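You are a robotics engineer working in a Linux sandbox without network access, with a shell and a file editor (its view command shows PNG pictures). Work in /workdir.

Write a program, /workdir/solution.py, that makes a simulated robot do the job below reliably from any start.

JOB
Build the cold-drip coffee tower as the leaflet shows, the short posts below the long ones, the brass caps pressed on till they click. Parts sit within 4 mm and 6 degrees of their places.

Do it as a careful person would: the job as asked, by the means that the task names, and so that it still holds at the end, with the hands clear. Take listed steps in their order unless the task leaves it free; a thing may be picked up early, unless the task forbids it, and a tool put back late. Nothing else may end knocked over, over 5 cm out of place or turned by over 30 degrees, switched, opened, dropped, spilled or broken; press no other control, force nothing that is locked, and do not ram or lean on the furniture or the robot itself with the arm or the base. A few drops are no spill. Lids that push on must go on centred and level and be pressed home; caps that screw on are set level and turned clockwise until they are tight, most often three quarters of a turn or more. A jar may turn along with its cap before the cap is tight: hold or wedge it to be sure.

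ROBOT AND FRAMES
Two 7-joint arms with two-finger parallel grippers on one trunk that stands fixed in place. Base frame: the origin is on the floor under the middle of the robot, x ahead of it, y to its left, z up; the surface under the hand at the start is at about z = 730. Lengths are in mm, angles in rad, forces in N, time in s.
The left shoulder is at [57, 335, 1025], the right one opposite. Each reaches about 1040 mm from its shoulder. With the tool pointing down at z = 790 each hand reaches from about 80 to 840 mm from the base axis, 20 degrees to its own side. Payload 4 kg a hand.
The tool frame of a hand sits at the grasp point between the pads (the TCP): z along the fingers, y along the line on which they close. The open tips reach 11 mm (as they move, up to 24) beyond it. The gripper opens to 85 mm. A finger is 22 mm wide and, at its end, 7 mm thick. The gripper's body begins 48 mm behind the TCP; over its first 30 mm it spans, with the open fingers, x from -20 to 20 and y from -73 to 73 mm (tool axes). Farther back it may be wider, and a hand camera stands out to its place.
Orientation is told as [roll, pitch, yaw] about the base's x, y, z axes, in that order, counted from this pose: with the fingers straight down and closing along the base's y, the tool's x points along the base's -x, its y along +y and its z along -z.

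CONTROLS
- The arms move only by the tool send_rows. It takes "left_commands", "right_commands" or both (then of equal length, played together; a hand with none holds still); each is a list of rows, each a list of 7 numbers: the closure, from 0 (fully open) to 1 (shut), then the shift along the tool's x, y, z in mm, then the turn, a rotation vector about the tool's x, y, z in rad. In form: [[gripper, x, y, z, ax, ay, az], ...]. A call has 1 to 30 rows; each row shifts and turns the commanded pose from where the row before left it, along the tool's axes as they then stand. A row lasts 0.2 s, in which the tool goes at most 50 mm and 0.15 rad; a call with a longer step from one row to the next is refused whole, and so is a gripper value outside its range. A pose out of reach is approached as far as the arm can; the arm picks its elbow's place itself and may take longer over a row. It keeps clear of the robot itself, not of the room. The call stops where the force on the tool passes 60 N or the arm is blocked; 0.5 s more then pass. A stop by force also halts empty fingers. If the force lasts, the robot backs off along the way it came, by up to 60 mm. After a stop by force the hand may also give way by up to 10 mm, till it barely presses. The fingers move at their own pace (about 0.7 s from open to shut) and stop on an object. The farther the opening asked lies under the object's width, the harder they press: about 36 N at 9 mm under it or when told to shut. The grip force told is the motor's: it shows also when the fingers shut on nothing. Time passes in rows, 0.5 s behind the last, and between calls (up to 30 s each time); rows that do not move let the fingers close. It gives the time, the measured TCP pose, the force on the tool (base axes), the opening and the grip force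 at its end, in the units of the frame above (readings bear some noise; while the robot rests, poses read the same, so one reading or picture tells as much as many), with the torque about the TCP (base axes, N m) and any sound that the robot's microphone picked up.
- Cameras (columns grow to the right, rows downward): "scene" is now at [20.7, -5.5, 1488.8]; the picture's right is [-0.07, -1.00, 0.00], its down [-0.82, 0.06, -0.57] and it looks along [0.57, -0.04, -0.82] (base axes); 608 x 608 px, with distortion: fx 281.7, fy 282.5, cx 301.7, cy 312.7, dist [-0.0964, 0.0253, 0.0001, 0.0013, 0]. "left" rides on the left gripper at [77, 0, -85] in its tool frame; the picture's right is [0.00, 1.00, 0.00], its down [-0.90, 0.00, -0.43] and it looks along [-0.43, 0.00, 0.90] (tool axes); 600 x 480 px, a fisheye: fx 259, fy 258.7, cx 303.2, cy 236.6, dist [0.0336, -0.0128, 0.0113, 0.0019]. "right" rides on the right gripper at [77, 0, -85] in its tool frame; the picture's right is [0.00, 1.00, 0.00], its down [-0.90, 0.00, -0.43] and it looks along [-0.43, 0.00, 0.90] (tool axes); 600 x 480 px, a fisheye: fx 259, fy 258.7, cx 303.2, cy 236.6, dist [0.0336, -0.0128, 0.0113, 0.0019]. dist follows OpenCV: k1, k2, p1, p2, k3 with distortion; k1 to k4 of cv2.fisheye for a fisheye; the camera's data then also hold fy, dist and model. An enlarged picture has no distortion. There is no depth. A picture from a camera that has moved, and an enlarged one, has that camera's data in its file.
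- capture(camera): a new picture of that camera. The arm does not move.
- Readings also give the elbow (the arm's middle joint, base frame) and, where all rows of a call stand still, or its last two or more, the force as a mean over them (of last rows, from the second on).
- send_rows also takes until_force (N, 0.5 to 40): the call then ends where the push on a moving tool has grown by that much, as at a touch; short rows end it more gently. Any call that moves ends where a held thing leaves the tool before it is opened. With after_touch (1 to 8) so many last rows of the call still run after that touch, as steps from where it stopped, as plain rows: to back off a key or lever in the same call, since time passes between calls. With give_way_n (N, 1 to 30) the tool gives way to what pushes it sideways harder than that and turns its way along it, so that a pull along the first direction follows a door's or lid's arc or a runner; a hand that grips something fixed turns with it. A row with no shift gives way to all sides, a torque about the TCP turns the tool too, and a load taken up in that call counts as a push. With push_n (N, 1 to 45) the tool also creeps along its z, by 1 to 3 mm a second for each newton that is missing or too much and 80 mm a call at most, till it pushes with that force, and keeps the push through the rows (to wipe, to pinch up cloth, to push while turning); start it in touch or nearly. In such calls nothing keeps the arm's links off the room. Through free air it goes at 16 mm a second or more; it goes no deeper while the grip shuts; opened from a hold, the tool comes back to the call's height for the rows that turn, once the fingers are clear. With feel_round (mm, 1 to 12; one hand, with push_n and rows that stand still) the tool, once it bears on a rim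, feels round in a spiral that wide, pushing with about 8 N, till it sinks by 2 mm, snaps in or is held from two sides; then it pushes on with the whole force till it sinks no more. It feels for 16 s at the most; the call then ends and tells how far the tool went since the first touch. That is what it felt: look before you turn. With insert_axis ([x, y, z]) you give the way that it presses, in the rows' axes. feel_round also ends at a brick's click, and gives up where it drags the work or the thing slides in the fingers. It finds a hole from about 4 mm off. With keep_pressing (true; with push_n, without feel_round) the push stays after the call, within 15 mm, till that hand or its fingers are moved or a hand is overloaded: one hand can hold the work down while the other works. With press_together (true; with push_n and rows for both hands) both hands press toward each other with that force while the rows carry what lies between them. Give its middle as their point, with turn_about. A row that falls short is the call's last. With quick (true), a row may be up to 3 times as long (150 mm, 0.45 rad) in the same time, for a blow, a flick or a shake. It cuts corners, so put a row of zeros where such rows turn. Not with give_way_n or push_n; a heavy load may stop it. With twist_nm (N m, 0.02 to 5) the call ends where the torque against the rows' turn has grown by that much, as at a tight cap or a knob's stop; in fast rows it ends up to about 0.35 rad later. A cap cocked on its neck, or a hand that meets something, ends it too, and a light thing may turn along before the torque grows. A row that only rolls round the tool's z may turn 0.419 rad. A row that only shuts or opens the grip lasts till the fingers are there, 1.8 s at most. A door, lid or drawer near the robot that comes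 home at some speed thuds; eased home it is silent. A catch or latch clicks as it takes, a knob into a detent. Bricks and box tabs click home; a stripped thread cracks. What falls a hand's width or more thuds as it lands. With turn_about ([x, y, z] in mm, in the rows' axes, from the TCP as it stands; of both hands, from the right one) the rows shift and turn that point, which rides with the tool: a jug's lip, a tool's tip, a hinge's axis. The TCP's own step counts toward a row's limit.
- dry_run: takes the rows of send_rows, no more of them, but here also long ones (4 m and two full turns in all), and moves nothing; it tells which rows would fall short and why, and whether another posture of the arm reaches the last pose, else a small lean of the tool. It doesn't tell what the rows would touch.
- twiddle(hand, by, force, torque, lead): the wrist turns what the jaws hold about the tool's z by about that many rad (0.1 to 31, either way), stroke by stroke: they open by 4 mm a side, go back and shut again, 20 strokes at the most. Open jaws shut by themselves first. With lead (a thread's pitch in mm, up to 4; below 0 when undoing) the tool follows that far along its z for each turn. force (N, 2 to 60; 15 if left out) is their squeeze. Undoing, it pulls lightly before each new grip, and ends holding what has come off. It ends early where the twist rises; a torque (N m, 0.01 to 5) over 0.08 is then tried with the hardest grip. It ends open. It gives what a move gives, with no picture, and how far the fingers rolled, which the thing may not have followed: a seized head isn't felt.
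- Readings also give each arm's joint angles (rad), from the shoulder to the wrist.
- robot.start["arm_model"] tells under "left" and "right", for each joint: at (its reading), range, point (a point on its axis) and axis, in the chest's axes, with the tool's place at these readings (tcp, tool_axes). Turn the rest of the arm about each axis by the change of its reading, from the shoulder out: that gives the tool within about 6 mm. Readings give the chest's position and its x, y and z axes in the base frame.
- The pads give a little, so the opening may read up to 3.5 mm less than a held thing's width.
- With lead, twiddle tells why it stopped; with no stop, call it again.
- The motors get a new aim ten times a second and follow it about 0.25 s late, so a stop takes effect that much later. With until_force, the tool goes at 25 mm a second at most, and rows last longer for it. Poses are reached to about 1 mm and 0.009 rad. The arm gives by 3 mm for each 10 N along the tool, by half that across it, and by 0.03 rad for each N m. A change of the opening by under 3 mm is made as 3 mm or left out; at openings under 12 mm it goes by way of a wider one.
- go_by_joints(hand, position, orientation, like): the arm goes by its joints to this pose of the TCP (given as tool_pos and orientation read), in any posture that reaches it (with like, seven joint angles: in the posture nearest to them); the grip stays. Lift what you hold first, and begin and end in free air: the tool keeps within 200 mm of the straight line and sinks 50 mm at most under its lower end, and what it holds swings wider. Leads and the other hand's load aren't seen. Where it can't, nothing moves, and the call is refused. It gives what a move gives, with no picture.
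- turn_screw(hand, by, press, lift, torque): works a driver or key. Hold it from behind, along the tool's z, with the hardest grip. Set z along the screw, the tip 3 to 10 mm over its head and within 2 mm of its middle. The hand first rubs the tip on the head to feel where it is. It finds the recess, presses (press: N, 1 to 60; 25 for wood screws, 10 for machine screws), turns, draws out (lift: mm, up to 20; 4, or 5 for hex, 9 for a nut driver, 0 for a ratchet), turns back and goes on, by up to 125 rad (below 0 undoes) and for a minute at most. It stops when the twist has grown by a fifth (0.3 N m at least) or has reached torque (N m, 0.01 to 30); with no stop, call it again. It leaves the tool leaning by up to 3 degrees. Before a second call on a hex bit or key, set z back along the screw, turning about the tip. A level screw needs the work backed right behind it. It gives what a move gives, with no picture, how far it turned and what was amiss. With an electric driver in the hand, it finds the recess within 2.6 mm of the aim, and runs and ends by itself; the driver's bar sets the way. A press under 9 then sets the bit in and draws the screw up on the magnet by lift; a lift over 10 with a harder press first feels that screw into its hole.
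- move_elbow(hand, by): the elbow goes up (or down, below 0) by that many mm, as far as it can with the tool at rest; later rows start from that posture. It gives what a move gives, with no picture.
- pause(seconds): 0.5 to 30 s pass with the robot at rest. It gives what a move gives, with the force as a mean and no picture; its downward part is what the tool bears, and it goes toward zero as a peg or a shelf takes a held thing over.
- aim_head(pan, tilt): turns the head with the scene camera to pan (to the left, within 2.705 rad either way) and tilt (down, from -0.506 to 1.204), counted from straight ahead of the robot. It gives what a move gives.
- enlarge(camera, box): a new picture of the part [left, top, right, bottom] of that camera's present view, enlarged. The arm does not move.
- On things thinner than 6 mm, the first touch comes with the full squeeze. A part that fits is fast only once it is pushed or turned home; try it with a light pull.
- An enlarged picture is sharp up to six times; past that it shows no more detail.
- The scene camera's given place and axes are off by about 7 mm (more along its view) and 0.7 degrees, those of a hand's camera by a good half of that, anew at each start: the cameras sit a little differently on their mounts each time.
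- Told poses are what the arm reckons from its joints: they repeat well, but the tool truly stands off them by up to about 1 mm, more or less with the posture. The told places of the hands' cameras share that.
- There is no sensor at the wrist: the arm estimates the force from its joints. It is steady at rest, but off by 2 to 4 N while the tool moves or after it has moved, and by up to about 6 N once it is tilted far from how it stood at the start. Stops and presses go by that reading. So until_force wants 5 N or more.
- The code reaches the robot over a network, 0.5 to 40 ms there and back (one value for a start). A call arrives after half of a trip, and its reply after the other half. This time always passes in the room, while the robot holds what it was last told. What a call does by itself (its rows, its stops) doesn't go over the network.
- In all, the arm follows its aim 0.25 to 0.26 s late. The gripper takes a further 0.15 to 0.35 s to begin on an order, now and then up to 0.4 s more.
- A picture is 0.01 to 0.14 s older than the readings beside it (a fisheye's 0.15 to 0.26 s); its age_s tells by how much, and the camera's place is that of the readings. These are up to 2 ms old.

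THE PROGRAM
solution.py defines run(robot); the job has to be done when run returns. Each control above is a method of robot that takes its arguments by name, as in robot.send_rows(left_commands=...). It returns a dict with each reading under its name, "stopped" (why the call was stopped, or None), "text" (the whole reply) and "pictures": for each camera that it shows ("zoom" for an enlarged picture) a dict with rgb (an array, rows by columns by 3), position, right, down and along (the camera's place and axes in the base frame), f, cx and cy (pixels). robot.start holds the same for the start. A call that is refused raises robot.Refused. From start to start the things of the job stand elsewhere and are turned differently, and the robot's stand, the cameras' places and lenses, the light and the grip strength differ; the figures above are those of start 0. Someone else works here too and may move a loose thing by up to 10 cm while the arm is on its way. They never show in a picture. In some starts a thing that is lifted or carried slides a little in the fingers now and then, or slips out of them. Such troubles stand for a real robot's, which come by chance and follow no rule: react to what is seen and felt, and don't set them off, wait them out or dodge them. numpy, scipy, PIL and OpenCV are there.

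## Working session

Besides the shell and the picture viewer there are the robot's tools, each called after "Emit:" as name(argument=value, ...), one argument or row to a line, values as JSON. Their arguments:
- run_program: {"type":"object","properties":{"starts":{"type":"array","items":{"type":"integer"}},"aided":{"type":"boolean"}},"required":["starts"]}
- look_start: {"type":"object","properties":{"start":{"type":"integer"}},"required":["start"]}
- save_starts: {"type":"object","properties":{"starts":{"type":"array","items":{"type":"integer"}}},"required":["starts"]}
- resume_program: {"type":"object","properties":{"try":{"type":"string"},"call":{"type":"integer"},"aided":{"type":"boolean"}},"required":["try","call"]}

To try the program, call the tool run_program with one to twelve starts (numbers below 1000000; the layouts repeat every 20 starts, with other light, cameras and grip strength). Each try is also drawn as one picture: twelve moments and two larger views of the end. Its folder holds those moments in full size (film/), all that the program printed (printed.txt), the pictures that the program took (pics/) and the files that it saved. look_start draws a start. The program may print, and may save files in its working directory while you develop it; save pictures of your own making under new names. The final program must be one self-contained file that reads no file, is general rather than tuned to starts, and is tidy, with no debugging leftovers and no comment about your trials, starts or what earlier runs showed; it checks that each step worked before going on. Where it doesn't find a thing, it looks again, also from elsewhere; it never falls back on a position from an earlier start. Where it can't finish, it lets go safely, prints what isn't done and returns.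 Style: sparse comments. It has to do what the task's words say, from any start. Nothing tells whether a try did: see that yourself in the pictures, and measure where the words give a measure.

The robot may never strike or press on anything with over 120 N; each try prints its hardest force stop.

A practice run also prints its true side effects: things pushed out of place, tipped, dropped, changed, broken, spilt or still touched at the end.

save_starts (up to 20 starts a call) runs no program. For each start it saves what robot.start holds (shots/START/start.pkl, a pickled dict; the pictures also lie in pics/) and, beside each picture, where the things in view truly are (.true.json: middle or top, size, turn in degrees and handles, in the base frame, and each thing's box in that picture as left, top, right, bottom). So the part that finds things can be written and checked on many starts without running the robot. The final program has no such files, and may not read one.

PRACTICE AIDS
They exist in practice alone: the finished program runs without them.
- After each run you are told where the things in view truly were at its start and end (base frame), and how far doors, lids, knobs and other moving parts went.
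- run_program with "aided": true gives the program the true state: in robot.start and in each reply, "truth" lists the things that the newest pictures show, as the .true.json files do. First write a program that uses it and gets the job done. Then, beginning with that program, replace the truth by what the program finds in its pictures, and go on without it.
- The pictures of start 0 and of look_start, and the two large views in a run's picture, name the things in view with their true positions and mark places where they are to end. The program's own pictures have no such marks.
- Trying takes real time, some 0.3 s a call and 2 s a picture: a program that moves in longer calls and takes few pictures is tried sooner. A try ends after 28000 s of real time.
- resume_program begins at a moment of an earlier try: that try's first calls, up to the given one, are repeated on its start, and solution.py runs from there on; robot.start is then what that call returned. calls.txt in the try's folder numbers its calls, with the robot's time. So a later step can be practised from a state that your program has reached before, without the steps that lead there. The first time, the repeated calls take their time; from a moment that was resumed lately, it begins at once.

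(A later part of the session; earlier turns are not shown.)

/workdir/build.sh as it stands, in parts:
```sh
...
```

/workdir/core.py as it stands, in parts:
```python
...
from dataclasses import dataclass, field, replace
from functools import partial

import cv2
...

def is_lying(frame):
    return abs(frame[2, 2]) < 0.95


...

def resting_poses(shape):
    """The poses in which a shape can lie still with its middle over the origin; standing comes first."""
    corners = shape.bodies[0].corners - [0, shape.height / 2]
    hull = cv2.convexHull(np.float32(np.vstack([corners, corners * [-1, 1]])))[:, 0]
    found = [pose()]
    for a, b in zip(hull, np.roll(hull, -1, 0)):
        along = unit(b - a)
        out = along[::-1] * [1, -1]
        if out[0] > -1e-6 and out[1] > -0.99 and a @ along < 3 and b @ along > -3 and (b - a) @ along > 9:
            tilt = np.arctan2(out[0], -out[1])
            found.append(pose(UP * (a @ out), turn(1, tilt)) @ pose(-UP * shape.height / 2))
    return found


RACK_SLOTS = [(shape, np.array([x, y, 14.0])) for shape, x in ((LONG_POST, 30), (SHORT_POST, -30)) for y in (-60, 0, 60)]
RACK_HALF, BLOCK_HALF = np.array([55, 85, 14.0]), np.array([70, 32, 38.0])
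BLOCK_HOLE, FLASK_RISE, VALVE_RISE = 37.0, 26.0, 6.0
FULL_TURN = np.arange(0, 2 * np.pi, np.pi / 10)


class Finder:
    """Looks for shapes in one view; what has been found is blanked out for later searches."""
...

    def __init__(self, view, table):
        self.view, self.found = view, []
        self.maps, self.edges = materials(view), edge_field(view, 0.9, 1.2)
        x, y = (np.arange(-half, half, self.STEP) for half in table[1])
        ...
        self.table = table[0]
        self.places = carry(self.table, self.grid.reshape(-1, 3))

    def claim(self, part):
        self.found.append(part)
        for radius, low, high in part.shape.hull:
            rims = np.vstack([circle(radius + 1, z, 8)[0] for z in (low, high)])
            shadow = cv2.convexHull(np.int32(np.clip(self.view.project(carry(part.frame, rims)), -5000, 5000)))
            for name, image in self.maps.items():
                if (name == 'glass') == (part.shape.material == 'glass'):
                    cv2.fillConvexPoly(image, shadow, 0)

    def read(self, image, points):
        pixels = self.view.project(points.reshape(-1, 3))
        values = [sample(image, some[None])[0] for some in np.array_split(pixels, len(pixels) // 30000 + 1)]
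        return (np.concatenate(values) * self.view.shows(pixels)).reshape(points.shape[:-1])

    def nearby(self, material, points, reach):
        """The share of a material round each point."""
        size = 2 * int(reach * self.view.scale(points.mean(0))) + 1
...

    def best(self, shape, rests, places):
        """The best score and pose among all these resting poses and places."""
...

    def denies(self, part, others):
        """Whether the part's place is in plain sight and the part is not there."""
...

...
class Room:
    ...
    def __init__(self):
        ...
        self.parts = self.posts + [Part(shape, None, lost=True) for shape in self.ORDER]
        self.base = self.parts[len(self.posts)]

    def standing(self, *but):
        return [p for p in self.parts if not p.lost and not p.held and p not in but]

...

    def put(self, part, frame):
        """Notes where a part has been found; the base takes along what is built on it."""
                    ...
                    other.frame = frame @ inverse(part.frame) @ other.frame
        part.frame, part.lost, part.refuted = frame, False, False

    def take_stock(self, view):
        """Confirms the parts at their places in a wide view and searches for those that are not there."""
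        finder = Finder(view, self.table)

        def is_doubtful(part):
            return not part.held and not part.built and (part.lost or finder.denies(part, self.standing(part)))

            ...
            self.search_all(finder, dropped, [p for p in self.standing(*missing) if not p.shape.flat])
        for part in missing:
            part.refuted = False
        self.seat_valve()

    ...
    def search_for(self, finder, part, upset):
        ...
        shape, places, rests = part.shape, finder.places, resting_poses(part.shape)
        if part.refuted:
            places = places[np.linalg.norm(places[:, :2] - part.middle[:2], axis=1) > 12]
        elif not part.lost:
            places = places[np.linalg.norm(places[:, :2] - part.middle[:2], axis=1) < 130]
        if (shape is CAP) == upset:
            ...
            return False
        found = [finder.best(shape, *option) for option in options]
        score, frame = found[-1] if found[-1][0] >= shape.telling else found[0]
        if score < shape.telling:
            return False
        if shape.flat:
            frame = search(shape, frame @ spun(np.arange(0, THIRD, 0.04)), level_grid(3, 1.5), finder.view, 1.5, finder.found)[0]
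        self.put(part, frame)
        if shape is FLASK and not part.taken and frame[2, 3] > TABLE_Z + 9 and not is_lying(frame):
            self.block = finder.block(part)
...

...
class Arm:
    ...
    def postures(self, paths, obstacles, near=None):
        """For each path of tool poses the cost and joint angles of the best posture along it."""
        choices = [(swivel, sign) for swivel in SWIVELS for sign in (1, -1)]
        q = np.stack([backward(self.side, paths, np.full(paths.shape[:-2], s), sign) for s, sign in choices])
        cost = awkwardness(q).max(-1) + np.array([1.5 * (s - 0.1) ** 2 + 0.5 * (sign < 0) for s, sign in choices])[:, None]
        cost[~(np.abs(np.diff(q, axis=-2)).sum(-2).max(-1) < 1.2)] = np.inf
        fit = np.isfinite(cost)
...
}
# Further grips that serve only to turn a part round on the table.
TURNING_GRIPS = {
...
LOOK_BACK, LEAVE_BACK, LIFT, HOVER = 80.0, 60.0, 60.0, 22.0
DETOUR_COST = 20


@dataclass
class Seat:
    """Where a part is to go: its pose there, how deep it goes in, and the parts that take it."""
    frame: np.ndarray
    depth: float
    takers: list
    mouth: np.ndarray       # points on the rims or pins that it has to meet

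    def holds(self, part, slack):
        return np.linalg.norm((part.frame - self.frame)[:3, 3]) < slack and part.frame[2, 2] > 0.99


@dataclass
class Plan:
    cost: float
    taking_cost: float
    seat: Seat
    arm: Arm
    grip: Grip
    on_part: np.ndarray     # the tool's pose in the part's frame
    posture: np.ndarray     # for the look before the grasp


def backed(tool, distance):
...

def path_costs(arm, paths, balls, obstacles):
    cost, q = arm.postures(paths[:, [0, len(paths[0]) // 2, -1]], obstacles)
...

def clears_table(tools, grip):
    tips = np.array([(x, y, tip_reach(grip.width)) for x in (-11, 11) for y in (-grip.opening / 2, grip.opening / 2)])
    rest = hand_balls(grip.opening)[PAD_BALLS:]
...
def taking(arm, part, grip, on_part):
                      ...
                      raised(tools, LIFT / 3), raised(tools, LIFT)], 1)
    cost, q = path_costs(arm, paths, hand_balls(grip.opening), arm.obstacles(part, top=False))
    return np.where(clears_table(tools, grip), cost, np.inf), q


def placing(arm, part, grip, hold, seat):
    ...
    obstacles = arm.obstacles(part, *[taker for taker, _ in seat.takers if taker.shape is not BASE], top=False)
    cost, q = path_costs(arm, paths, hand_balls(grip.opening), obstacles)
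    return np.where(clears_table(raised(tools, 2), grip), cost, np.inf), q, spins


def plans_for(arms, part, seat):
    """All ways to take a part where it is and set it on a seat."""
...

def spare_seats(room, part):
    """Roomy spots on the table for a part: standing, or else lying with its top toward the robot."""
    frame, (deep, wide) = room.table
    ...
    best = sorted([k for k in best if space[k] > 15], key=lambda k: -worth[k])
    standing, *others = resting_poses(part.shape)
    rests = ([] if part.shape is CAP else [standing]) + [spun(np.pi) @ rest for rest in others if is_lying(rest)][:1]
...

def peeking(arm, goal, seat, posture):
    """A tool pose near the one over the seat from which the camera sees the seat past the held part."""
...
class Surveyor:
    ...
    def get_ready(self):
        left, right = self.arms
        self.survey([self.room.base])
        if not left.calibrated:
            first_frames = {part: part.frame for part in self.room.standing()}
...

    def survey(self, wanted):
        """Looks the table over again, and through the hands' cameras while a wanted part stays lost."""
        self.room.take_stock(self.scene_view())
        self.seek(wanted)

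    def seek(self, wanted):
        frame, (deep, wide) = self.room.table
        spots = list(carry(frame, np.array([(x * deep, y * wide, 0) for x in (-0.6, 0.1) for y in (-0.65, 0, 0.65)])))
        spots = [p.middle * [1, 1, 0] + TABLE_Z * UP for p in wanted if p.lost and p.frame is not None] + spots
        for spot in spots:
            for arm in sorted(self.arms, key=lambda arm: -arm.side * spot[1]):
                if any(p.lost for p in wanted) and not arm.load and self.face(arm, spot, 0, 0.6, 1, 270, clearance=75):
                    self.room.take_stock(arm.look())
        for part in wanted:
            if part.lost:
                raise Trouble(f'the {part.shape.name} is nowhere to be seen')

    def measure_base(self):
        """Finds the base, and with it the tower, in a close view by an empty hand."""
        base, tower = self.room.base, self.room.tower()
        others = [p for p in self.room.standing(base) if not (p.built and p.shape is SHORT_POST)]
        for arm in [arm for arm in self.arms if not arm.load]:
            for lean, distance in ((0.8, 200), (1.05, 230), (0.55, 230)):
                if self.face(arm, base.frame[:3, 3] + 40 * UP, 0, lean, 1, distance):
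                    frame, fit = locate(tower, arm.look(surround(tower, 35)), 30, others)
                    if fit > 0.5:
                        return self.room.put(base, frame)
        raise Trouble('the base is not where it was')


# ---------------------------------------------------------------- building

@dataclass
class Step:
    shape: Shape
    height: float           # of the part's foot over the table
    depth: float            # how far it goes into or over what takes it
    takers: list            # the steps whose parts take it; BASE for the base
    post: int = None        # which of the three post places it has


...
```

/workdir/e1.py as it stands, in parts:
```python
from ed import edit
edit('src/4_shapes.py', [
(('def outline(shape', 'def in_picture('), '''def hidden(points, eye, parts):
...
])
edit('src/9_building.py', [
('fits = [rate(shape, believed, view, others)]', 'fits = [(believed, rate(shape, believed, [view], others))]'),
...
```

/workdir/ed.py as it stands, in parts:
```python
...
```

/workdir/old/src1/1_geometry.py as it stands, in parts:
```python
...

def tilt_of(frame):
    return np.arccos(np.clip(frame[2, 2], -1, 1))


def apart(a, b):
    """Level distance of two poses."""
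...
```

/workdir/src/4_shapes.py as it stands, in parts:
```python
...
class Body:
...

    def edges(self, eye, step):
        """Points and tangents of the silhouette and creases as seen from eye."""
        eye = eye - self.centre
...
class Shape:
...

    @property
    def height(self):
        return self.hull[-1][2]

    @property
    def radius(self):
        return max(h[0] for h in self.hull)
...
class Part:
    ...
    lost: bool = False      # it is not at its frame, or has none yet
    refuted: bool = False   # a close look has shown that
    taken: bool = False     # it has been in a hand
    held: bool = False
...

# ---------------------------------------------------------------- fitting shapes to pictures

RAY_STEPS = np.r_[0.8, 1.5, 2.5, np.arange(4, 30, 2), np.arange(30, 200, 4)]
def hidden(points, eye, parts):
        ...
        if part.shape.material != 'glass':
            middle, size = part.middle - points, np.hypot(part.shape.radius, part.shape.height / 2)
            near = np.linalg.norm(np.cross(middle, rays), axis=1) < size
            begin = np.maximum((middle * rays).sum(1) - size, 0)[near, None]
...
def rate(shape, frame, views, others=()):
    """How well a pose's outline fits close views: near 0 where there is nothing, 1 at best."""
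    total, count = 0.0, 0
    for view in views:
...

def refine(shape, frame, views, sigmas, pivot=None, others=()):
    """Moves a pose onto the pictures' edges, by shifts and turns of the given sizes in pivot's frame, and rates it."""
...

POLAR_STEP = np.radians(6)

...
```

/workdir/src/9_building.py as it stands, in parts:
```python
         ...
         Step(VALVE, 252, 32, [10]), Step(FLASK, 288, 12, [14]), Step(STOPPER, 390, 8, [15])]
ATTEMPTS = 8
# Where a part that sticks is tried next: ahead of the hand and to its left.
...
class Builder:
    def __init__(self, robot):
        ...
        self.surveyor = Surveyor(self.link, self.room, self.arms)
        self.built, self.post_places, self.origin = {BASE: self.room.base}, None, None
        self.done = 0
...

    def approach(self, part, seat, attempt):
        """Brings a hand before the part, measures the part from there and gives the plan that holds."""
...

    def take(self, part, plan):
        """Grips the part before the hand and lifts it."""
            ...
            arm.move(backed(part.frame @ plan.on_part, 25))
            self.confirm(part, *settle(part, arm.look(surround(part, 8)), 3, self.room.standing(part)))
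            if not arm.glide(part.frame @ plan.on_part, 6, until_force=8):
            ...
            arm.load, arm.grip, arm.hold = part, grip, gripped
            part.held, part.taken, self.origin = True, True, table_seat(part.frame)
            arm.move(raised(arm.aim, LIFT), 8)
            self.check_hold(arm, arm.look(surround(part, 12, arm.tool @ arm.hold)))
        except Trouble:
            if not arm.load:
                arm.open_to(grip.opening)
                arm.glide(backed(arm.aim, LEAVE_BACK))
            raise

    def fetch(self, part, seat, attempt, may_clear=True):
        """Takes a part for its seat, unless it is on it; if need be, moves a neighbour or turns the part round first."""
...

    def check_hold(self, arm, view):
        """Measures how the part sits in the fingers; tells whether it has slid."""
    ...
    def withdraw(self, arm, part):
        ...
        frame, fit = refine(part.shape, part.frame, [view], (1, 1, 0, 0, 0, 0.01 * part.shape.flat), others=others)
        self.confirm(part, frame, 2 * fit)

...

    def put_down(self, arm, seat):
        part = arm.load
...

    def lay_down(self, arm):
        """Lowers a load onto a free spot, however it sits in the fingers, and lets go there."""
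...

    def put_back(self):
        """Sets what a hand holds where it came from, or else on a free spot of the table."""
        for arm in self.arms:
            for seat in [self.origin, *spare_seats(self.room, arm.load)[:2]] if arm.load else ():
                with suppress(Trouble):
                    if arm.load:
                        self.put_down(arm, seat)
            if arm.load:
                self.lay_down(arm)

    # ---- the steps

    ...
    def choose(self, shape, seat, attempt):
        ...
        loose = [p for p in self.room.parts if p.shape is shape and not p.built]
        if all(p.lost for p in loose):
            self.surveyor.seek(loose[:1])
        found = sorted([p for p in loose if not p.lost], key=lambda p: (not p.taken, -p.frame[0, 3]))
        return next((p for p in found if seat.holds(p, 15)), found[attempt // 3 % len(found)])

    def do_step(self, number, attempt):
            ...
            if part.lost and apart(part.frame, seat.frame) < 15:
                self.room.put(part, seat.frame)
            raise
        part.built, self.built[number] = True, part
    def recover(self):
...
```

View /workdir/my/a.png

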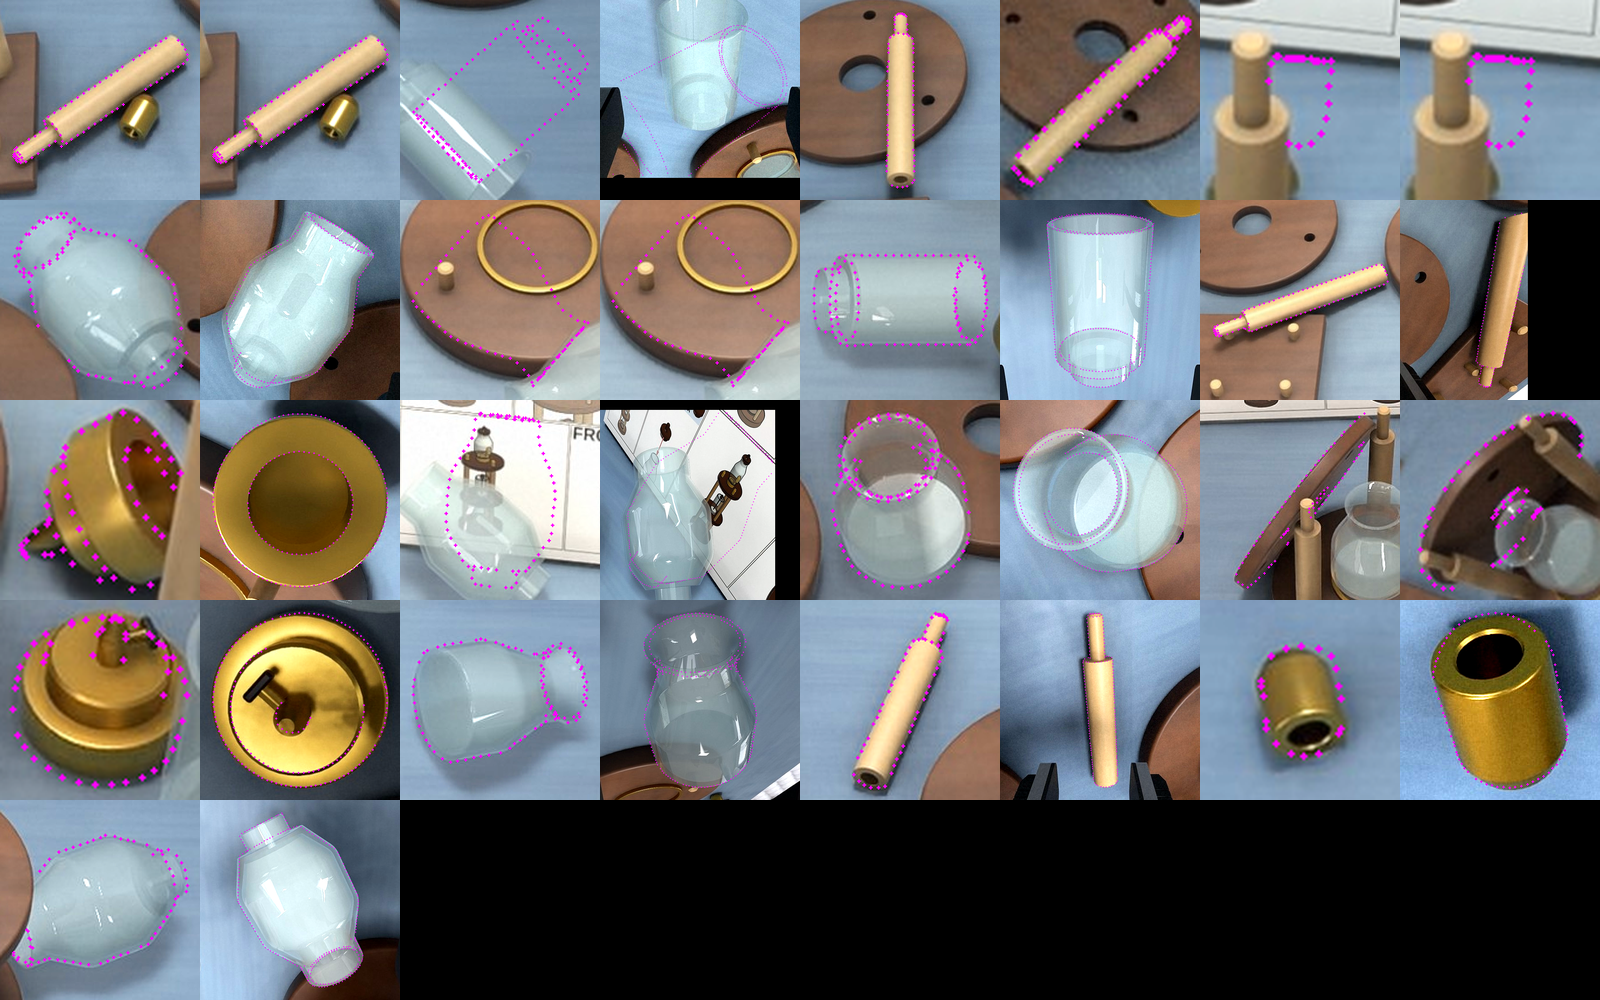

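```bash
cd /workdir && cat > e2.py <<'E'
from ed import edit
edit('src/1_geometry.py', [
('''def is_lying(frame):''', '''def tilt_of(frame):
    return np.arccos(np.clip(frame[..., 2, 2], -1, 1))


def is_lying(frame):'''),
])
edit('src/4_shapes.py', [
(('''    @property
    def rims(self):''', '''    @property
    def flat(self):'''), '''    @property
    def size(self):
        """How far it reaches from its middle."""
        return np.hypot(self.radius, self.height / 2)

'''),
('''    def edges(self, eye, step):
        found = [body''', '''    def lowest(self, frames):
        """The height of its lowest point in these poses."""
        (r, z), tilt = self.bodies[0].corners.T, tilt_of(frames)[..., None]
        return frames[..., 2, 3] + (z * np.cos(tilt) - r * np.sin(tilt)).min(-1)

    def edges(self, eye, step):
        found = [body'''),
('''    refuted: bool = False   # a close look has shown that
''', '''    rough: bool = False     # it may lie otherwise than its frame has it
'''),
('''            middle, size = part.middle - points, np.hypot(part.shape.radius, part.shape.height / 2)
''', '''            middle, size = part.middle - points, part.shape.size
'''),
(('POLAR_STEP = ', None), ''),
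('''# ---------------------------------------------------------------- fitting shapes to pictures
''', '''def resting_poses(shape):
    """The poses in which a shape can lie still with its middle over the origin; standing comes first."""
    corners = shape.bodies[0].corners - [0, shape.height / 2]
    hull = cv2.convexHull(np.float32(np.vstack([corners, corners * [-1, 1]])))[:, 0]
    tilts = [0.0]
    for a, b in zip(hull, np.roll(hull, -1, 0)):
        along = unit(b - a)
        out = along[::-1] * [1, -1]
        if out[0] > -1e-6 and out[1] > -0.99 and a @ along < 3 and b @ along > -3 and (b - a) @ along > 9:
            tilts.append(np.arctan2(out[0], -out[1]))
    return [tipped(shape, tilt) for tilt in sorted(tilts)]


def tipped(shape, tilt):
    """The pose of a shape that touches the ground, tilted toward x, with its middle over the origin."""
    frame = pose(axes=turn(1, tilt)) @ pose(-UP * shape.height / 2)
    return raised(frame, -shape.lowest(frame))


# ---------------------------------------------------------------- fitting shapes to pictures
'''),
])
open('src/4_shapes.py','a').write('''# ---------------------------------------------------------------- fitting a shape in any attitude

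POLAR_STEP = np.radians(6)


def attitude(shape, middles, axes):
    """Poses with these middles and axes; their x axes point downward."""
    turns = turn(2, np.arctan2(axes[..., 1], axes[..., 0])) @ turn(1, np.arccos(np.clip(axes[..., 2], -1, 1)))
    return pose(middles - axes * shape.height / 2, turns)


class Matcher:
    """Scores a shape in any attitude near a place, on those edges of a view that other parts do not explain."""

    def __init__(self, shape, place, view, others):
        self.shape, self.view, self.scale = shape, view, view.scale(place)
        eyes = turn(1, np.arange(31) * POLAR_STEP)[:, :, 2] * np.linalg.norm(view.eye - place) + UP * shape.height / 2
        self.outlines = [silhouette(shape, eye, shape.size / 7) for eye in eyes]
        free = np.ones(view.image.shape[:2], np.uint8)
        for other in others:
            for pixel in view.project(carry(other.frame, outline(other.shape, other.frame, view, others, 4)[0])):
                cv2.circle(free, tuple(np.int32(pixel)), int(self.scale + 3), 0, -1)
        self.edges = edge_field(view, np.clip(0.3 * self.scale, 0.7, 2), 0.5, floor=15) * free[..., None]

    def scores(self, middles, axes, spread):
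        edges, scores = cv2.GaussianBlur(self.edges, (0, 0), spread * self.scale), np.zeros(len(middles))
        sight = unit(self.view.eye - middles)
        cosine = np.clip((sight * axes).sum(1, keepdims=True), -1, 1)
        across = unit(sight - cosine * axes)
        frames = pose(middles - axes * self.shape.height / 2, np.stack([across, np.cross(axes, across), axes], -1))
        kinds = np.round(np.arccos(cosine[:, 0]) / POLAR_STEP).astype(int)
        for k in np.unique(kinds):
            scores[kinds == k] = match(self.view, edges, frames[kinds == k], *self.outlines[k])
        return scores


def first_guesses(part, rng, count=30000):
    """Middles and axes round a part's: near its own attitude, in any, and at rest."""
    shape, spread = part.shape, 8 + part.shape.size / 8
    rests = np.array(resting_poses(shape))
    rests = spun(rng.uniform(0, 2 * np.pi, count)) @ rests[rng.integers(len(rests), size=count)]
    middles = part.middle + rng.normal(0, spread, (2 * count, 3))
    middles[count:, 2] = shape.lowest(part.frame) + rests[:, 2, 3] + rests[:, 2, 2] * shape.height / 2
    axes = unit(rng.normal(size=(count, 3)) + rng.choice([-5, 0, 0, 0, 5], (count, 1)) * part.frame[:3, 2])
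    return middles, np.vstack([axes, rests[:, :3, 2]])


def likely_poses(part, views, others, obstacles):
    """Distinct poses near a part's own, bred by how well they fit all the views."""
    shape, size, rng = part.shape, part.shape.size, np.random.default_rng(0)
    matchers, spine = [Matcher(shape, part.middle, view, others) for view in views], np.outer([0.2, 0.5, 0.8], UP * shape.height)
    middles, axes = first_guesses(part, rng)
    for spread in np.array([3, 2.5, 2, 1.5, 1.1, 0.8, 0.6]) * (0.6 + size / 100):
        frames = attitude(shape, middles, axes)
        free = (shape.lowest(frames) > TABLE_Z - 2 - spread) & (obstacles.distance(carry(frames, spine), 10).min(1) > -spread)
        middles, axes = middles[free], axes[free]
        order = np.argsort(-sum(np.sqrt(np.maximum(m.scores(middles, axes, spread), 0) + 0.02) for m in matchers))
        cells = np.round(np.c_[middles, axes * size][order] / (3 * spread + 3))
        best = order[np.sort(np.unique(cells, axis=0, return_index=True)[1])[:150]]
        parents, jitter = (middles[best], axes[best]), np.tile(np.r_[0, np.full(69, spread)], len(best))[:, None]
        middles = np.repeat(parents[0], 70, 0) + 1.2 * jitter * rng.normal(size=(len(jitter), 3))
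        axes = unit(np.repeat(parents[1], 70, 0) + 1.6 * jitter / size * rng.normal(size=(len(jitter), 3)))
    chosen = []
    for middle, axis in zip(*parents):
        if len(chosen) < 5 and all(np.linalg.norm(middle - m) + size * np.linalg.norm(axis - a) > 10 for m, a in chosen):
            chosen.append((middle, axis))
    return [attitude(shape, middle, axis) for middle, axis in chosen + [(m, -a) for m, a in chosen[:2]]]


def pin_down(part, views, others, obstacles):
    """The pose of a part that may lie in any attitude, from views of several sides, and how well it fits."""
    shape = replace(part.shape, holes=[])

    def polish(frame):
        return refine(shape, frame, views, (3, 3, 3, 0.05, 0.05, 0), frame @ pose(UP * shape.height / 2), others)

    frame, fit = best_fit(polish(polish(frame)[0]) for frame in likely_poses(Part(shape, part.frame), views, others, obstacles))
    middle, axis = Part(shape, frame).middle, frame[:3, 2]
    if shape.flat and axis @ (unit(views[0].eye - middle) + UP) < 0:
        axis = -axis
    frame = attitude(shape, middle, axis)
    for rest in resting_poses(shape):
        if abs(tilt_of(rest) - tilt_of(frame)) < 0.045:
            frame = attitude(shape, middle, turn(2, np.arctan2(axis[1], axis[0])) @ rest[:3, 2])
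    over_table = shape.lowest(frame) - TABLE_Z
    return raised(frame, -over_table if over_table < 2 else 0), fit


''')
edit('src/5_finding.py', [
(('def resting_poses', 'RACK_SLOTS ='), ''),
('''    def __init__(self, view, table):
        self.view, self.found = view, []
''', '''    def __init__(self, view, table, leaflet):
        self.view, self.found = view, []
'''),
(('''        self.places = carry(self.table, self.grid''', '    def read('), '''        self.places = carry(self.table, self.grid.reshape(-1, 3))
        if leaflet:
            frame, (deep, wide, high) = leaflet
            wedge = [(x, y, z) for y in np.linspace(10 - wide, wide - 10, 9) for x, z in ((8 - deep, 0), (0, high), (deep - 8, 0))]
            self.blank(carry(frame, np.array(wedge)), self.maps)

    def blank(self, points, materials_):
        shadow = cv2.convexHull(np.int32(np.clip(self.view.project(points), -5000, 5000)))
        for name in materials_:
            cv2.fillConvexPoly(self.maps[name], shadow, 0)

    def claim(self, part):
        self.found.append(part)
        for radius, low, high in part.shape.hull:
            rims = np.vstack([circle(radius + 1, z, 8)[0] for z in (low, high)])
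            self.blank(carry(part.frame, rims), [m for m in self.maps if (m == 'glass') == (part.shape.material == 'glass')])

'''),
(('''    def best(self, shape''', '    def denies('), '''    def best(self, shape, rests, places, false_spots=()):
        """The best score and pose among all these resting poses and places; spots that have misled count less."""
        found, trust = [(0.0, None)], np.ones(len(places))
        for spot in false_spots:
            trust[np.linalg.norm(places[:, :2] - spot[:2], axis=1) < 12] *= 0.55
        for rest in rests if len(places) else ():
            scores = self.scores(shape, rest, places) * trust
            found.append((scores.max(), shifted(rest, places[scores.argmax()])))
        return max(found, key=lambda f: f[0])

'''),
('''        self.base = self.parts[len(self.posts)]
''', '''        self.base = self.parts[len(self.posts)]
        self.false_spots = {part.shape: [] for part in self.parts}      # where a close look did not find such a part
        self.hunches = {}                                               # each lost part's best score and pose so far
'''),
('''        part.frame, part.lost, part.refuted = frame, False, False
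''', '''        part.frame, part.lost, part.rough = frame, False, rough

    def confirm(self, part, frame, fit):
        """Takes over what a close look has measured, or gives the part up for lost."""
        if fit < part.shape.convincing:
            part.lost = True
            self.false_spots[part.shape].append(part.middle)
            raise Trouble(f'the {part.shape.name} is not where it was')
        part.frame, part.rough = frame, False
'''),
('def put(self, part, frame):', 'def put(self, part, frame, rough=False):'),
('''        finder = Finder(view, self.table)

''', '''        finder = Finder(view, self.table, self.leaflet)

'''),
('''            finder = Finder(view, self.table)
''', '''            finder = Finder(view, self.table, self.leaflet)
'''),
('''        for part in missing:
            part.refuted = False
''', ''),
('''        if part.refuted:
            places = places[np.linalg.norm(places[:, :2] - part.middle[:2], axis=1) > 12]
        elif not part.lost:
''', '''        if not part.lost:
'''),
('''        found = [finder.best(shape, *option) for option in options]
        score, frame = found[-1] if found[-1][0] >= shape.telling else found[0]
        if score < shape.telling:
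            return False
''', '''        found = [finder.best(shape, *option, self.false_spots[shape]) for option in options]
        score, frame = found[-1] if found[-1][0] >= shape.telling else found[0]
        if score < shape.telling:
            if score > self.hunches.get(part, [0.4 * shape.telling])[0]:
                self.hunches[part] = score, frame
            return False
'''),
('''        self.put(part, frame)
        if shape is FLASK''', '''        misled = any(np.linalg.norm(spot - Part(shape, frame).middle) < 25 for spot in self.false_spots[shape])
        self.put(part, frame, rough=part.taken or upset or misled)
        if shape is FLASK'''),
])
edit('src/6_robot.py', [
(('''        choices = [(swivel, sign)''', '''        cost[~(np.abs'''), '''        swivel, sign = (values.reshape(-1, 1, 1) for values in np.meshgrid(SWIVELS, (1, -1)))
        q = backward(self.side, np.broadcast_to(paths, (len(sign), *paths.shape)), swivel, sign)
        cost = (awkwardness(q) + 1.5 * (swivel - 0.1) ** 2 + 0.5 * (sign < 0)).max(-1)
'''),
])
edit('src/7_planning.py', [
(('# Further grips that', 'SPINS = '), '''# Where else the fingers can close on a part that only has to be moved on the table: widths and heights.
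WAISTS = {
    SHORT_POST: [(20, h) for h in (12, 35, 60, 88)], LONG_POST: [(20, h) for h in (12, 45, 75, 100, 128)],
    CARAFE: [(68, 14), (68, 24), (47.5, 80)], CYLINDER: [(54, h) for h in (25, 50, 75)],
    FILTER: [(14, 78), (46, 2)], VALVE: [(52, 37), (52, 43), (38, 25)], FLASK: [(71, 46), (71, 58), (43, 106)],
    STOPPER: [(50, 11), (14, 25), (37, 2)], CAP: [(19, 9), (19, 15)], SHELF: [],
}
'''),
('''DETOUR_COST = 20

''', '''DETOUR_COST = 20


def fits_round(shape, grip, lean):
    """Whether the hand can come in and close so without meeting the part elsewhere."""
    solid, tools = Obstacles(cylinders=[(pose(), *c) for c in shape.hull]), np.array([grip.tool(lean, spin) for spin in (0, np.pi)])
    way_in = np.concatenate([backed(tools, distance) for distance in (0, 15, 30, 45)])
    return solid.hand_clearance(way_in, hand_balls(grip.opening)).min() > 1.5 \\
        and solid.hand_clearance(tools, hand_balls(grip.width)).min() > -1.5


@cache
def grips_for(shape, final):
    """The grips that put a part on the tower, or else all that can move it."""
    grips = list(GRIPS[shape])
    for width, height in () if final else WAISTS[shape]:
        for depth, cost in ((3 + width / 9, 5), (1, 11)):
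            grip = Grip(width, height, depth, (), cost=cost + abs(height - shape.height / 2) / 12)
            grips += [replace(grip, leans=(lean,)) for lean in range(15, 180, 15) if fits_round(shape, grip, lean)]
    return grips + [replace(grip, spare=3, cost=grip.cost + 10) for grip in grips if not shape.flat]

'''),
('''    mouth: np.ndarray       # points on the rims or pins that it has to meet
''', '''    mouth: np.ndarray       # points on the rims or pins that it has to meet
    cost: float = 0
'''),
('''    taking_cost: float
    seat: Seat
    arm: Arm
''', '''    taking_cost: float
    arm: Arm
'''),
('''    posture: np.ndarray     # for the look before the grasp
''', '''    posture: np.ndarray     # for the look before the grasp
    seat: Seat = None
'''),
(('def path_costs', 'def clears_table'), '''def path_costs(arm, paths, balls, obstacles, allowed=True):
    """The cost and first posture for each path of tool poses."""
    cost, q = np.where(allowed, np.zeros(len(paths)), np.inf), np.zeros((len(paths), 7))
    some = np.flatnonzero(cost < np.inf)
    if len(some):
        cost[some], postures = arm.postures(paths[some][:, [0, len(paths[0]) // 2, -1]], obstacles)
        q[some], some = postures[:, 0], some[cost[some] < np.inf]
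    if len(some):
        cost[some] += crowding(obstacles, paths[some], balls)
    return cost, q


'''),
('''for y in (-grip.opening / 2, grip.opening / 2)])''', '''for y in (-grip.opening / 2 - 6, grip.opening / 2 + 6)])'''),
('''    cost, q = path_costs(arm, paths, hand_balls(grip.opening), arm.obstacles(part, top=False))
    return np.where(clears_table(tools, grip), cost, np.inf), q
''', '''    return path_costs(arm, paths, hand_balls(grip.opening), arm.obstacles(part, top=False), clears_table(tools, grip))
'''),
('''    cost, q = path_costs(arm, paths, hand_balls(grip.opening), obstacles)
    return np.where(clears_table(raised(tools, 2), grip), cost, np.inf), q, spins
''', '''    return *path_costs(arm, paths, hand_balls(grip.opening), obstacles, clears_table(raised(tools, 2), grip)), spins
'''),
(('def plans_for', 'def spare_seats'), '''def ways_to_take(arms, part, final, rng, doubt):
    """Plans without a seat, the best one for each grip; doubt shuffles their costs."""
    plans = []
    for arm, grip in product(arms, grips_for(part.shape, final)):
        across = max(0, -arm.side * part.frame[1, 3]) / 60
        for (rank, lean), spin in product(enumerate(grip.leans), (np.pi,) if part.shape is CAP and final else (np.pi, 0)):
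            on_part = spun(SPINS) @ grip.tool(lean, spin)
            first, q = taking(arm, part, grip, on_part)
            cost = first + grip.cost + rank + across + 6 * (spin == 0) + doubt * rng.random(len(SPINS))
            alike = [np.arange(k, len(SPINS), 8) for k in range(8)] if part.shape is SHELF else [np.arange(len(SPINS))]
            for k in [some[cost[some].argmin()] for some in alike if cost[some].min() < np.inf]:
                plans.append(Plan(cost[k], first[k], arm, grip, on_part[k], q[k]))
    return plans


def best_plan(ways, part, seats, limit=np.inf):
    """The cheapest way to take a part and set it on one of the seats, if there is one under the limit."""
    best = None
    for way, seat in sorted(product(ways, seats), key=lambda pair: pair[0].cost + pair[1].cost):
        if way.cost + seat.cost + 2 > limit:
            break
        cost = way.cost + seat.cost + placing(way.arm, part, way.grip, inverse(way.on_part), seat)[0].min()
        if cost < limit:
            best, limit = replace(way, cost=cost, seat=seat), cost
    return best


def table_seat(frame, cost=0):
    return Seat(frame, 34, [], frame[None, :3, 3], cost)


'''),
('''    """Roomy spots on the table for a part: standing, or else lying with its top toward the robot."""''',
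 '''    """Roomy spots on the table for a part: standing, or else lying, best with its top toward the robot."""'''),
(('''    standing, *others = resting''', 'def peeking'), '''    lying = [rest for rest in resting_poses(part.shape) if 0.5 < tilt_of(rest) < 1.8] + [tipped(part.shape, 1.45)] * (part.shape.size < 40)
    rests = [(pose(), 0)] * (part.shape is not CAP) + [(spun(np.pi + yaw) @ rest, 4 + 8 * rank + 6 * abs(yaw))
                                                      for rank, rest in enumerate(lying) for yaw in (0, 1.4, -1.4)]
    return [table_seat(shifted(rest, spots[k]), cost + rank) for rest, cost in rests for rank, k in enumerate(best)]


def plan_move(arms, part, seat, attempt=0, detours=0):
    """The best way to bring a part to its seat, or else, or if it has none, to a spare spot."""
    rng, detour, plan = np.random.default_rng(attempt), DETOUR_COST * (1 + detours), None
    if seat:
        plan = best_plan(ways_to_take(arms, part, True, rng, 3 * attempt), part, [seat])
    if not plan or plan.cost > detour + 12:
        ways = ways_to_take(arms, part, False, rng, 3 * attempt)
        plan = best_plan(ways, part, spare_seats(arms[0].room, part), plan.cost - detour if plan else np.inf) or plan
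    if not plan:
        raise Cornered(f'no hand can take the {part.shape.name} there')
    return plan


def blocking(arms, part, seat):
    """The loose neighbour that has to go before a cornered part can be taken."""
    loose = [p for p in arms[0].room.standing(part)
             if p.shape is not BASE and not p.built and np.linalg.norm(p.middle - part.middle) < 110 + p.shape.size]
    loose.sort(key=lambda p: np.linalg.norm(p.middle - part.middle) - p.shape.size)
    try:
        for neighbour in loose[:4]:
            neighbour.lost = True
            with suppress(Cornered):
                plan_move(arms, part, seat)
                return neighbour
    finally:
        for neighbour in loose:
            neighbour.lost = False
    raise Cornered(f'no hand can take the {part.shape.name} there')


'''),
])
edit('src/1_geometry.py', [('from functools import partial\n', 'from functools import cache, partial\nfrom itertools import product\n')])
edit('src/8_surveying.py', [
('''        self.survey([self.room.base])
        if not left''', '''        self.find_base()
        if not left'''),
(('''    def survey(self, wanted)''', '    def measure_base'), '''    def survey(self, wanted):
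        """Looks the table over again, and through the hands' cameras while a wanted part stays lost."""
        self.room.hunches = {}
        self.room.take_stock(self.scene_view())
        frame, (deep, wide) = self.room.table
        spots = list(carry(frame, np.array([(x * deep, y * wide, 0) for x in (-0.6, 0.1) for y in (-0.65, 0, 0.65)])))
        spots = [p.middle * [1, 1, 0] + TABLE_Z * UP for p in wanted if p.lost and p.frame is not None] + spots
        for spot in spots:
            for arm in sorted(self.arms, key=lambda arm: -arm.side * spot[1]):
                if any(p.lost for p in wanted) and not arm.load and self.face(arm, spot, 0, 0.6, 1, 270, clearance=75):
                    self.room.take_stock(arm.look())

    def find_base(self):
        self.survey([self.room.base])
        if self.room.base.lost:
            raise Trouble('the base is nowhere to be seen')

    def hunt(self, part):
        """Searches for a lost part; where no view shows it plainly, looks closely at the likeliest spot."""
        self.survey([part])
        if part.lost and part in self.room.hunches:
            self.room.put(part, self.room.hunches[part][1], rough=True)
            with suppress(Trouble):
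                self.inspect(part)

    def vantages(self, part):
        """Costs, arms, postures and lines of sight for the places from which a hand can look at a part."""
        axes = np.array([leaning(heading, lean) for heading in SPINS[::2] for lean in (0.2, 0.6, 0.9, 1.15)])
        tools = np.concatenate([backed(pose(part.middle, axes), distance + part.shape.size) for distance in (85, 160)])
        probes, others = carry(part.frame, part.shape.balls()[:, :3]), self.room.standing(part)
        for arm in self.arms:
            obstacles, eyes = arm.obstacles(), (tools @ arm.mount)[:, :3, 3]
            cost, q = arm.postures(tools[:, None], obstacles)
            cost[obstacles.hand_clearance(tools, hand_balls(FULL_GAP)) < 35] = np.inf
            for k in np.flatnonzero(cost < 14):
                covered = hidden(probes[::1 + len(probes) // 20], eyes[k], others).mean()
                yield cost[k] + 30 * covered + np.linalg.norm(eyes[k] - part.middle) / 40, arm, q[k, 0], unit(eyes[k] - part.middle)

    def inspect(self, part):
        """Measures a roughly known part in close views from three sides."""
        options, views, sights = list(self.vantages(part)), [], []
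        frame_points = part.middle + (part.shape.size + 35) * np.vstack([np.eye(3), -np.eye(3)])

        def burden(option):
            cost, arm, posture, sight = option
            return cost + 1.5 * np.abs(posture - arm.q).max() + sum(60 * max(0, 0.8 - np.linalg.norm(sight - s)) for s in sights)

        for _ in range(3 if options else 0):
            _, arm, posture, sight = min(options, key=burden)
            arm.travel(posture)
            arm.open_to(FULL_GAP)
            views.append(arm.look(frame_points))
            sights.append(sight)
        others = self.room.standing(part)
        self.room.confirm(part, *pin_down(part, views, others, self.room.obstacles(part)) if views else (None, 0))

'''),
])
edit('src/9_building.py', [
(('''    def approach(self''', '''    def take(self'''), '''    def approach(self, part, seat, attempt, detours):
        """Brings a hand before the part, measures the part from there and gives the plan that holds."""
        if part.rough:
            self.surveyor.inspect(part)
        for _ in range(4):
            plan, planned = plan_move(self.arms, part, seat, attempt, detours), part.frame
            arm = plan.arm
            arm.travel(plan.posture)
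            arm.open_to(plan.grip.opening)
            self.room.confirm(part, *locate(part, arm.look(surround(part, 25)), 20, self.room.standing(part)))
            if np.linalg.norm(rotation_between(planned, part.frame)) < 0.25 \\
                    and taking(arm, part, plan.grip, plan.on_part[None])[0][0] < plan.taking_cost + 5:
                return plan
        raise Trouble(f'the {part.shape.name} looks different from each side')

'''),
('self.confirm(part, *settle(', 'self.room.confirm(part, *settle('),
('self.confirm(part, frame, 2 * fit)', 'self.room.confirm(part, frame, 2 * fit)'),
('''            part.held, part.taken, self.origin = True, True, table_seat(part.frame)
''', '''            self.origin = [] if part.taken else [table_seat(part.frame)]
            part.held = part.taken = True
'''),
('''            if not arm.load:
                arm.open_to(grip.opening)
''', '''            if not arm.load:
                part.rough = True
                arm.open_to(grip.opening)
'''),
(('''    def fetch(self''', '    def check_hold('), '''    def fetch(self, part, seat, attempt):
        """Takes a part for its seat, unless it is on it; if need be, moves a neighbour or turns the part round first."""
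        for detours in range(5):
            try:
                plan = self.approach(part, seat, attempt, detours)
            except Cornered:
                part.rough = True
                self.set_aside(blocking(self.arms, part, seat), attempt)
                continue
            if seat.holds(part, 4):
                return plan.arm
            self.take(part, plan)
            if plan.seat is seat:
                return plan.arm
            self.put_down(plan.arm, [plan.seat])
        raise Trouble(f'the {part.shape.name} cannot be taken so that it goes on its seat')

    def set_aside(self, part, attempt):
        plan = self.approach(part, None, attempt, 0)
        self.take(part, plan)
        self.put_down(plan.arm, [plan.seat])

'''),
(('''    def put_down(self''', '    def lay_down('), '''    def put_down(self, arm, seats):
        """Sets the load on the first of these seats that the hand can reach, or else on a spare one."""
        part = arm.load
        for seat in seats + sorted(spare_seats(self.room, part), key=lambda seat: seat.cost):
            if placing(arm, part, arm.grip, arm.hold, seat)[0].min() < np.inf:
                self.set_down(arm, seat)
                part.rough = is_lying(seat.frame)
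                return arm.glide(backed(arm.aim, LEAVE_BACK), 10)
        raise Trouble(f'there is no seat for the {part.shape.name}')

'''),
(('''    def put_back(self''', '    # ---- the steps'), '''    def put_back(self):
        """Sets what a hand holds where it came from, or else on a free spot of the table."""
        for arm, seats in product(self.arms, (self.origin, [])):
            with suppress(Trouble):
                if arm.load:
                    self.put_down(arm, seats)
        for arm in self.arms:
            if arm.load:
                self.lay_down(arm)

'''),
('{BASE: self.room.base}, None, None', '{BASE: self.room.base}, None, []'),
('''        if all(p.lost for p in loose):
            self.surveyor.seek(loose[:1])
        found = sorted([p for p in loose if not p.lost], key=lambda p: (not p.taken, -p.frame[0, 3]))
''', '''        for part in [p for p in loose if p.lost and (p.taken or all(other.lost for other in loose))][:1]:
            self.surveyor.hunt(part)
        found = sorted([p for p in loose if not p.lost], key=lambda p: (not p.taken, -p.frame[0, 3]))
        if not found:
            raise Trouble(f'the {shape.name} is nowhere to be seen')
'''),
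('''                self.room.put(part, seat.frame)
''', '''                self.room.put(part, seat.frame, rough=True)
'''),
('self.surveyor.survey([self.room.base])', 'self.surveyor.find_base()'),
('''        with suppress(Trouble):
            self.surveyor.seek(self.room.parts)
''', '''        if any(part.lost for part in self.room.parts):
            with suppress(Trouble):
                self.surveyor.survey(self.room.parts)
'''),
('ATTEMPTS = 8', 'ATTEMPTS = 10'),
])
E
python3 e2.py && ./build.sh && python3 -m pyflakes core.py; python3 --version; sed -i "s/,' '.join('%.2f'%g\[1\] for g in pin_down.fits)//" t22.py; python3 t22.py
```

```text
Python 3.13.15
0 32 134 short post 1 5s err [ 1.   1.6 -0.9] tilt 86 86 fit 0.83
1 32 283 glass cylinder 2 8s err [ 0.4 -0.7 -0.2] tilt 90 90 fit 0.33
2 32 438 long post 2 7s err [-2.1 -0.5  3.2] tilt 90 90 fit 0.87
3 32 600 brass cap 1 5s err [12.  16.7 31. ] tilt 90 136 fit 0.52
4 32 860 water flask 2 7s err [ 0.5 -0.4  0.5] tilt 90 90 fit 0.46
5 33 77 glass carafe 1 5s err [51.3 42.1 35.7] tilt 92 124 fit 0.50
6 33 523 glass cylinder 2 7s err [-0.4 -0.8 -0.2] tilt 90 90 fit 0.49
7 33 800 long post 2 7s err [ 14.5 -24.6  -3.9] tilt 82 99 fit 0.87
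8 33 1645 drip valve 2 8s err [-1.3  0.5 -0.5] tilt 51 52 fit 0.84
9 33 1694 water flask 2 7s err [  1.6 -17.7  29.7] tilt 59 38 fit 0.39
10 34 77 glass carafe 2 8s err [-0.7  1.9  0.1] tilt 19 19 fit 0.54
11 34 765 round shelf 2 7s err [-1.2  1.2  1.7] tilt 65 65 fit 0.61
12 34 1073 drip valve 2 8s err [0.4 1.1 0. ] tilt 180 180 fit 0.86
13 36 80 glass carafe 2 8s err [-0.6 -0.6 -0.1] tilt 101 101 fit 0.51
14 36 135 short post 2 7s err [ 0.6 -0.   0. ] tilt 90 90 fit 0.87
15 36 988 brass cap 2 7s err [-4.7 -2.9  2.2] tilt 90 82 fit 0.83
16 36 1357 water flask 2 7s err [-0.4 -1.3 -0.5] tilt 90 90 fit 0.59
python3.13: No module named pyflakes
```

```bash
cd /workdir && python3 - <<'E'
from ed import edit
edit('src/4_shapes.py', [
(('    total, count = 0.0, 0','def refine('),'''    total, length = 0.0, 1e-6
    for view in views:
        points, tangents = outline(shape, frame, view, others)
        if len(points) >= 8:
            scale = view.scale(carry(frame, points).mean(0))
            edges = edge_field(view, np.clip(0.25 * scale, 0.7, 2.5), 0.5)
            total += match(view, edges, frame[None], points, tangents)[0] * len(points) / scale
            length += len(points) / scale
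    return total / length


''')])
E
./build.sh; python3 t22.py 2 7 9 15; cat t5.py; cat > t23.py <<'E'
from st import *
t=time.time()
for s in GRIPS:
    g=grips_for(s,False);d={}
    for k in g[len(GRIPS[s]):]:
        if k.spare>3: d.setdefault((k.width,k.height,round(k.depth)),[]).append(k.leans[0])
    print(s.name,len(g),{k:'%d-%d/%d'%(min(v),max(v),len(v)) for k,v in d.items()})
print(time.time()-t)
E
python3 t23.py
```

```text
2 32 438 long post 2 7s err [-1.9 -0.5  3. ] tilt 90 90 fit 0.86
7 33 800 long post 2 7s err [ 14.5 -24.6  -3.9] tilt 82 99 fit 0.87
9 33 1694 water flask 2 8s err [33.3 12.3 11.2] tilt 59 36 fit 0.32
15 36 988 brass cap 2 8s err [-5.9 -3.3  2.6] tilt 90 80 fit 0.81
"""planner test on true layouts; caps tried in both directions"""
from viz import *
import time,sys,core as S
from geo import start
cv2.setNumThreads(1)
class Rb:
    def __init__(s,k): s.start=start(k)
def setup(s):
    b=Builder(Rb(s));R=b.room;lg=f'runs/007_start{s}/log.pkl'
    R.furnish(View(pickle.load(open(lg,'rb'))[0] if s<10 else b.link.cameras['scene'],np.zeros(6)))
    for t in truth(s):
        p=next(p for p in R.parts if p.shape is t.shape and p.lost);R.put(p,t.frame)
    b.post_places=POST_PLACES[np.argsort(-carry(R.base.frame,POST_PLACES)[:,0])]
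    return b
if __name__=='__main__':
  for s in map(int,sys.argv[1:]):
    b=setup(s);R=b.room;out=[]
    for n,st in enumerate(STEPS):
        seat=b.seat_for(n);c=[p for p in R.parts if p.shape is st.shape and not p.built];ok=[p for p in c if not p.lost]
        p=b.choose(st.shape,0) if ok else c[0]
        for flip in ((0,np.pi) if st.shape is CAP else (0,)) if ok else ():
            p.frame=p.turned(flip);f0=p.frame;txt=''
            try:
                for _ in range(3):
                    pl=plan_move(b.arms,p,seat,0);txt+='%s%.0f/%d'%(pl.arm.name[0],pl.cost,round(np.degrees(np.arccos(-pl.on_part[2,2]))))
                    if pl.seat is seat: break
                    p.frame=pl.seat.frame;txt+='>'
            except Trouble as e: txt+='NONE'
            out.append(st.shape.name.split()[-1][:4]+':'+txt);p.frame=f0
        p.frame,p.built,p.lost=seat.frame,True,False;b.built[n]=p
    print(s,' '.join(out),flush=True)
short post 166 {(20, 12, 5): '30-165/10', (20, 12, 1): '30-165/10', (20, 35, 5): '30-165/10', (20, 35, 1): '30-165/10', (20, 60, 5): '15-150/10', (20, 60, 1): '15-165/11', (20, 88, 5): '15-150/10', (20, 88, 1): '15-150/10'}
long post 184 {(20, 12, 5): '60-165/8', (20, 12, 1): '60-165/8', (20, 45, 5): '45-165/9', (20, 45, 1): '30-165/10', (20, 75, 5): '30-150/9', (20, 75, 1): '30-150/9', (20, 100, 5): '15-150/10', (20, 100, 1): '15-150/10', (20, 128, 5): '15-120/8', (20, 128, 1): '15-135/9'}
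glass carafe 108 {(68, 14, 11): '45-165/9', (68, 14, 1): '45-165/9', (68, 24, 11): '45-165/9', (68, 24, 1): '45-165/9', (47.5, 80, 8): '15-120/8', (47.5, 80, 1): '15-120/8'}
glass cylinder 118 {(54, 25, 9): '45-165/9', (54, 25, 1): '45-165/9', (54, 50, 9): '15-165/11', (54, 50, 1): '15-165/11', (54, 75, 9): '15-135/9', (54, 75, 1): '15-135/9'}
coffee filter 80 {(14, 78, 5): '15-135/9', (14, 78, 1): '15-150/10', (46, 2, 8): '30-165/10', (46, 2, 1): '30-165/10'}
drip valve 98 {(52, 37, 9): '15-165/11', (52, 37, 1): '15-165/11', (52, 43, 9): '15-165/11', (52, 43, 1): '15-165/11', (38, 25, 1): '135-165/3'}
water flask 90 {(71, 46, 11): '60-165/8', (71, 46, 1): '45-165/9', (71, 58, 11): '45-135/7', (71, 58, 1): '15-165/11', (43, 106, 8): '15-45/3', (43, 106, 1): '15-75/5'}
flask stopper 68 {(50, 11, 9): '15-165/11', (50, 11, 1): '15-165/11', (14, 25, 5): '15-45/3', (14, 25, 1): '15-60/4', (37, 2, 1): '135-165/3'}
brass cap 90 {(19, 9, 5): '15-165/11', (19, 9, 1): '15-165/11', (19, 15, 5): '15-165/11', (19, 15, 1): '15-165/11'}
round shelf 12 {}
0.38651394844055176
```

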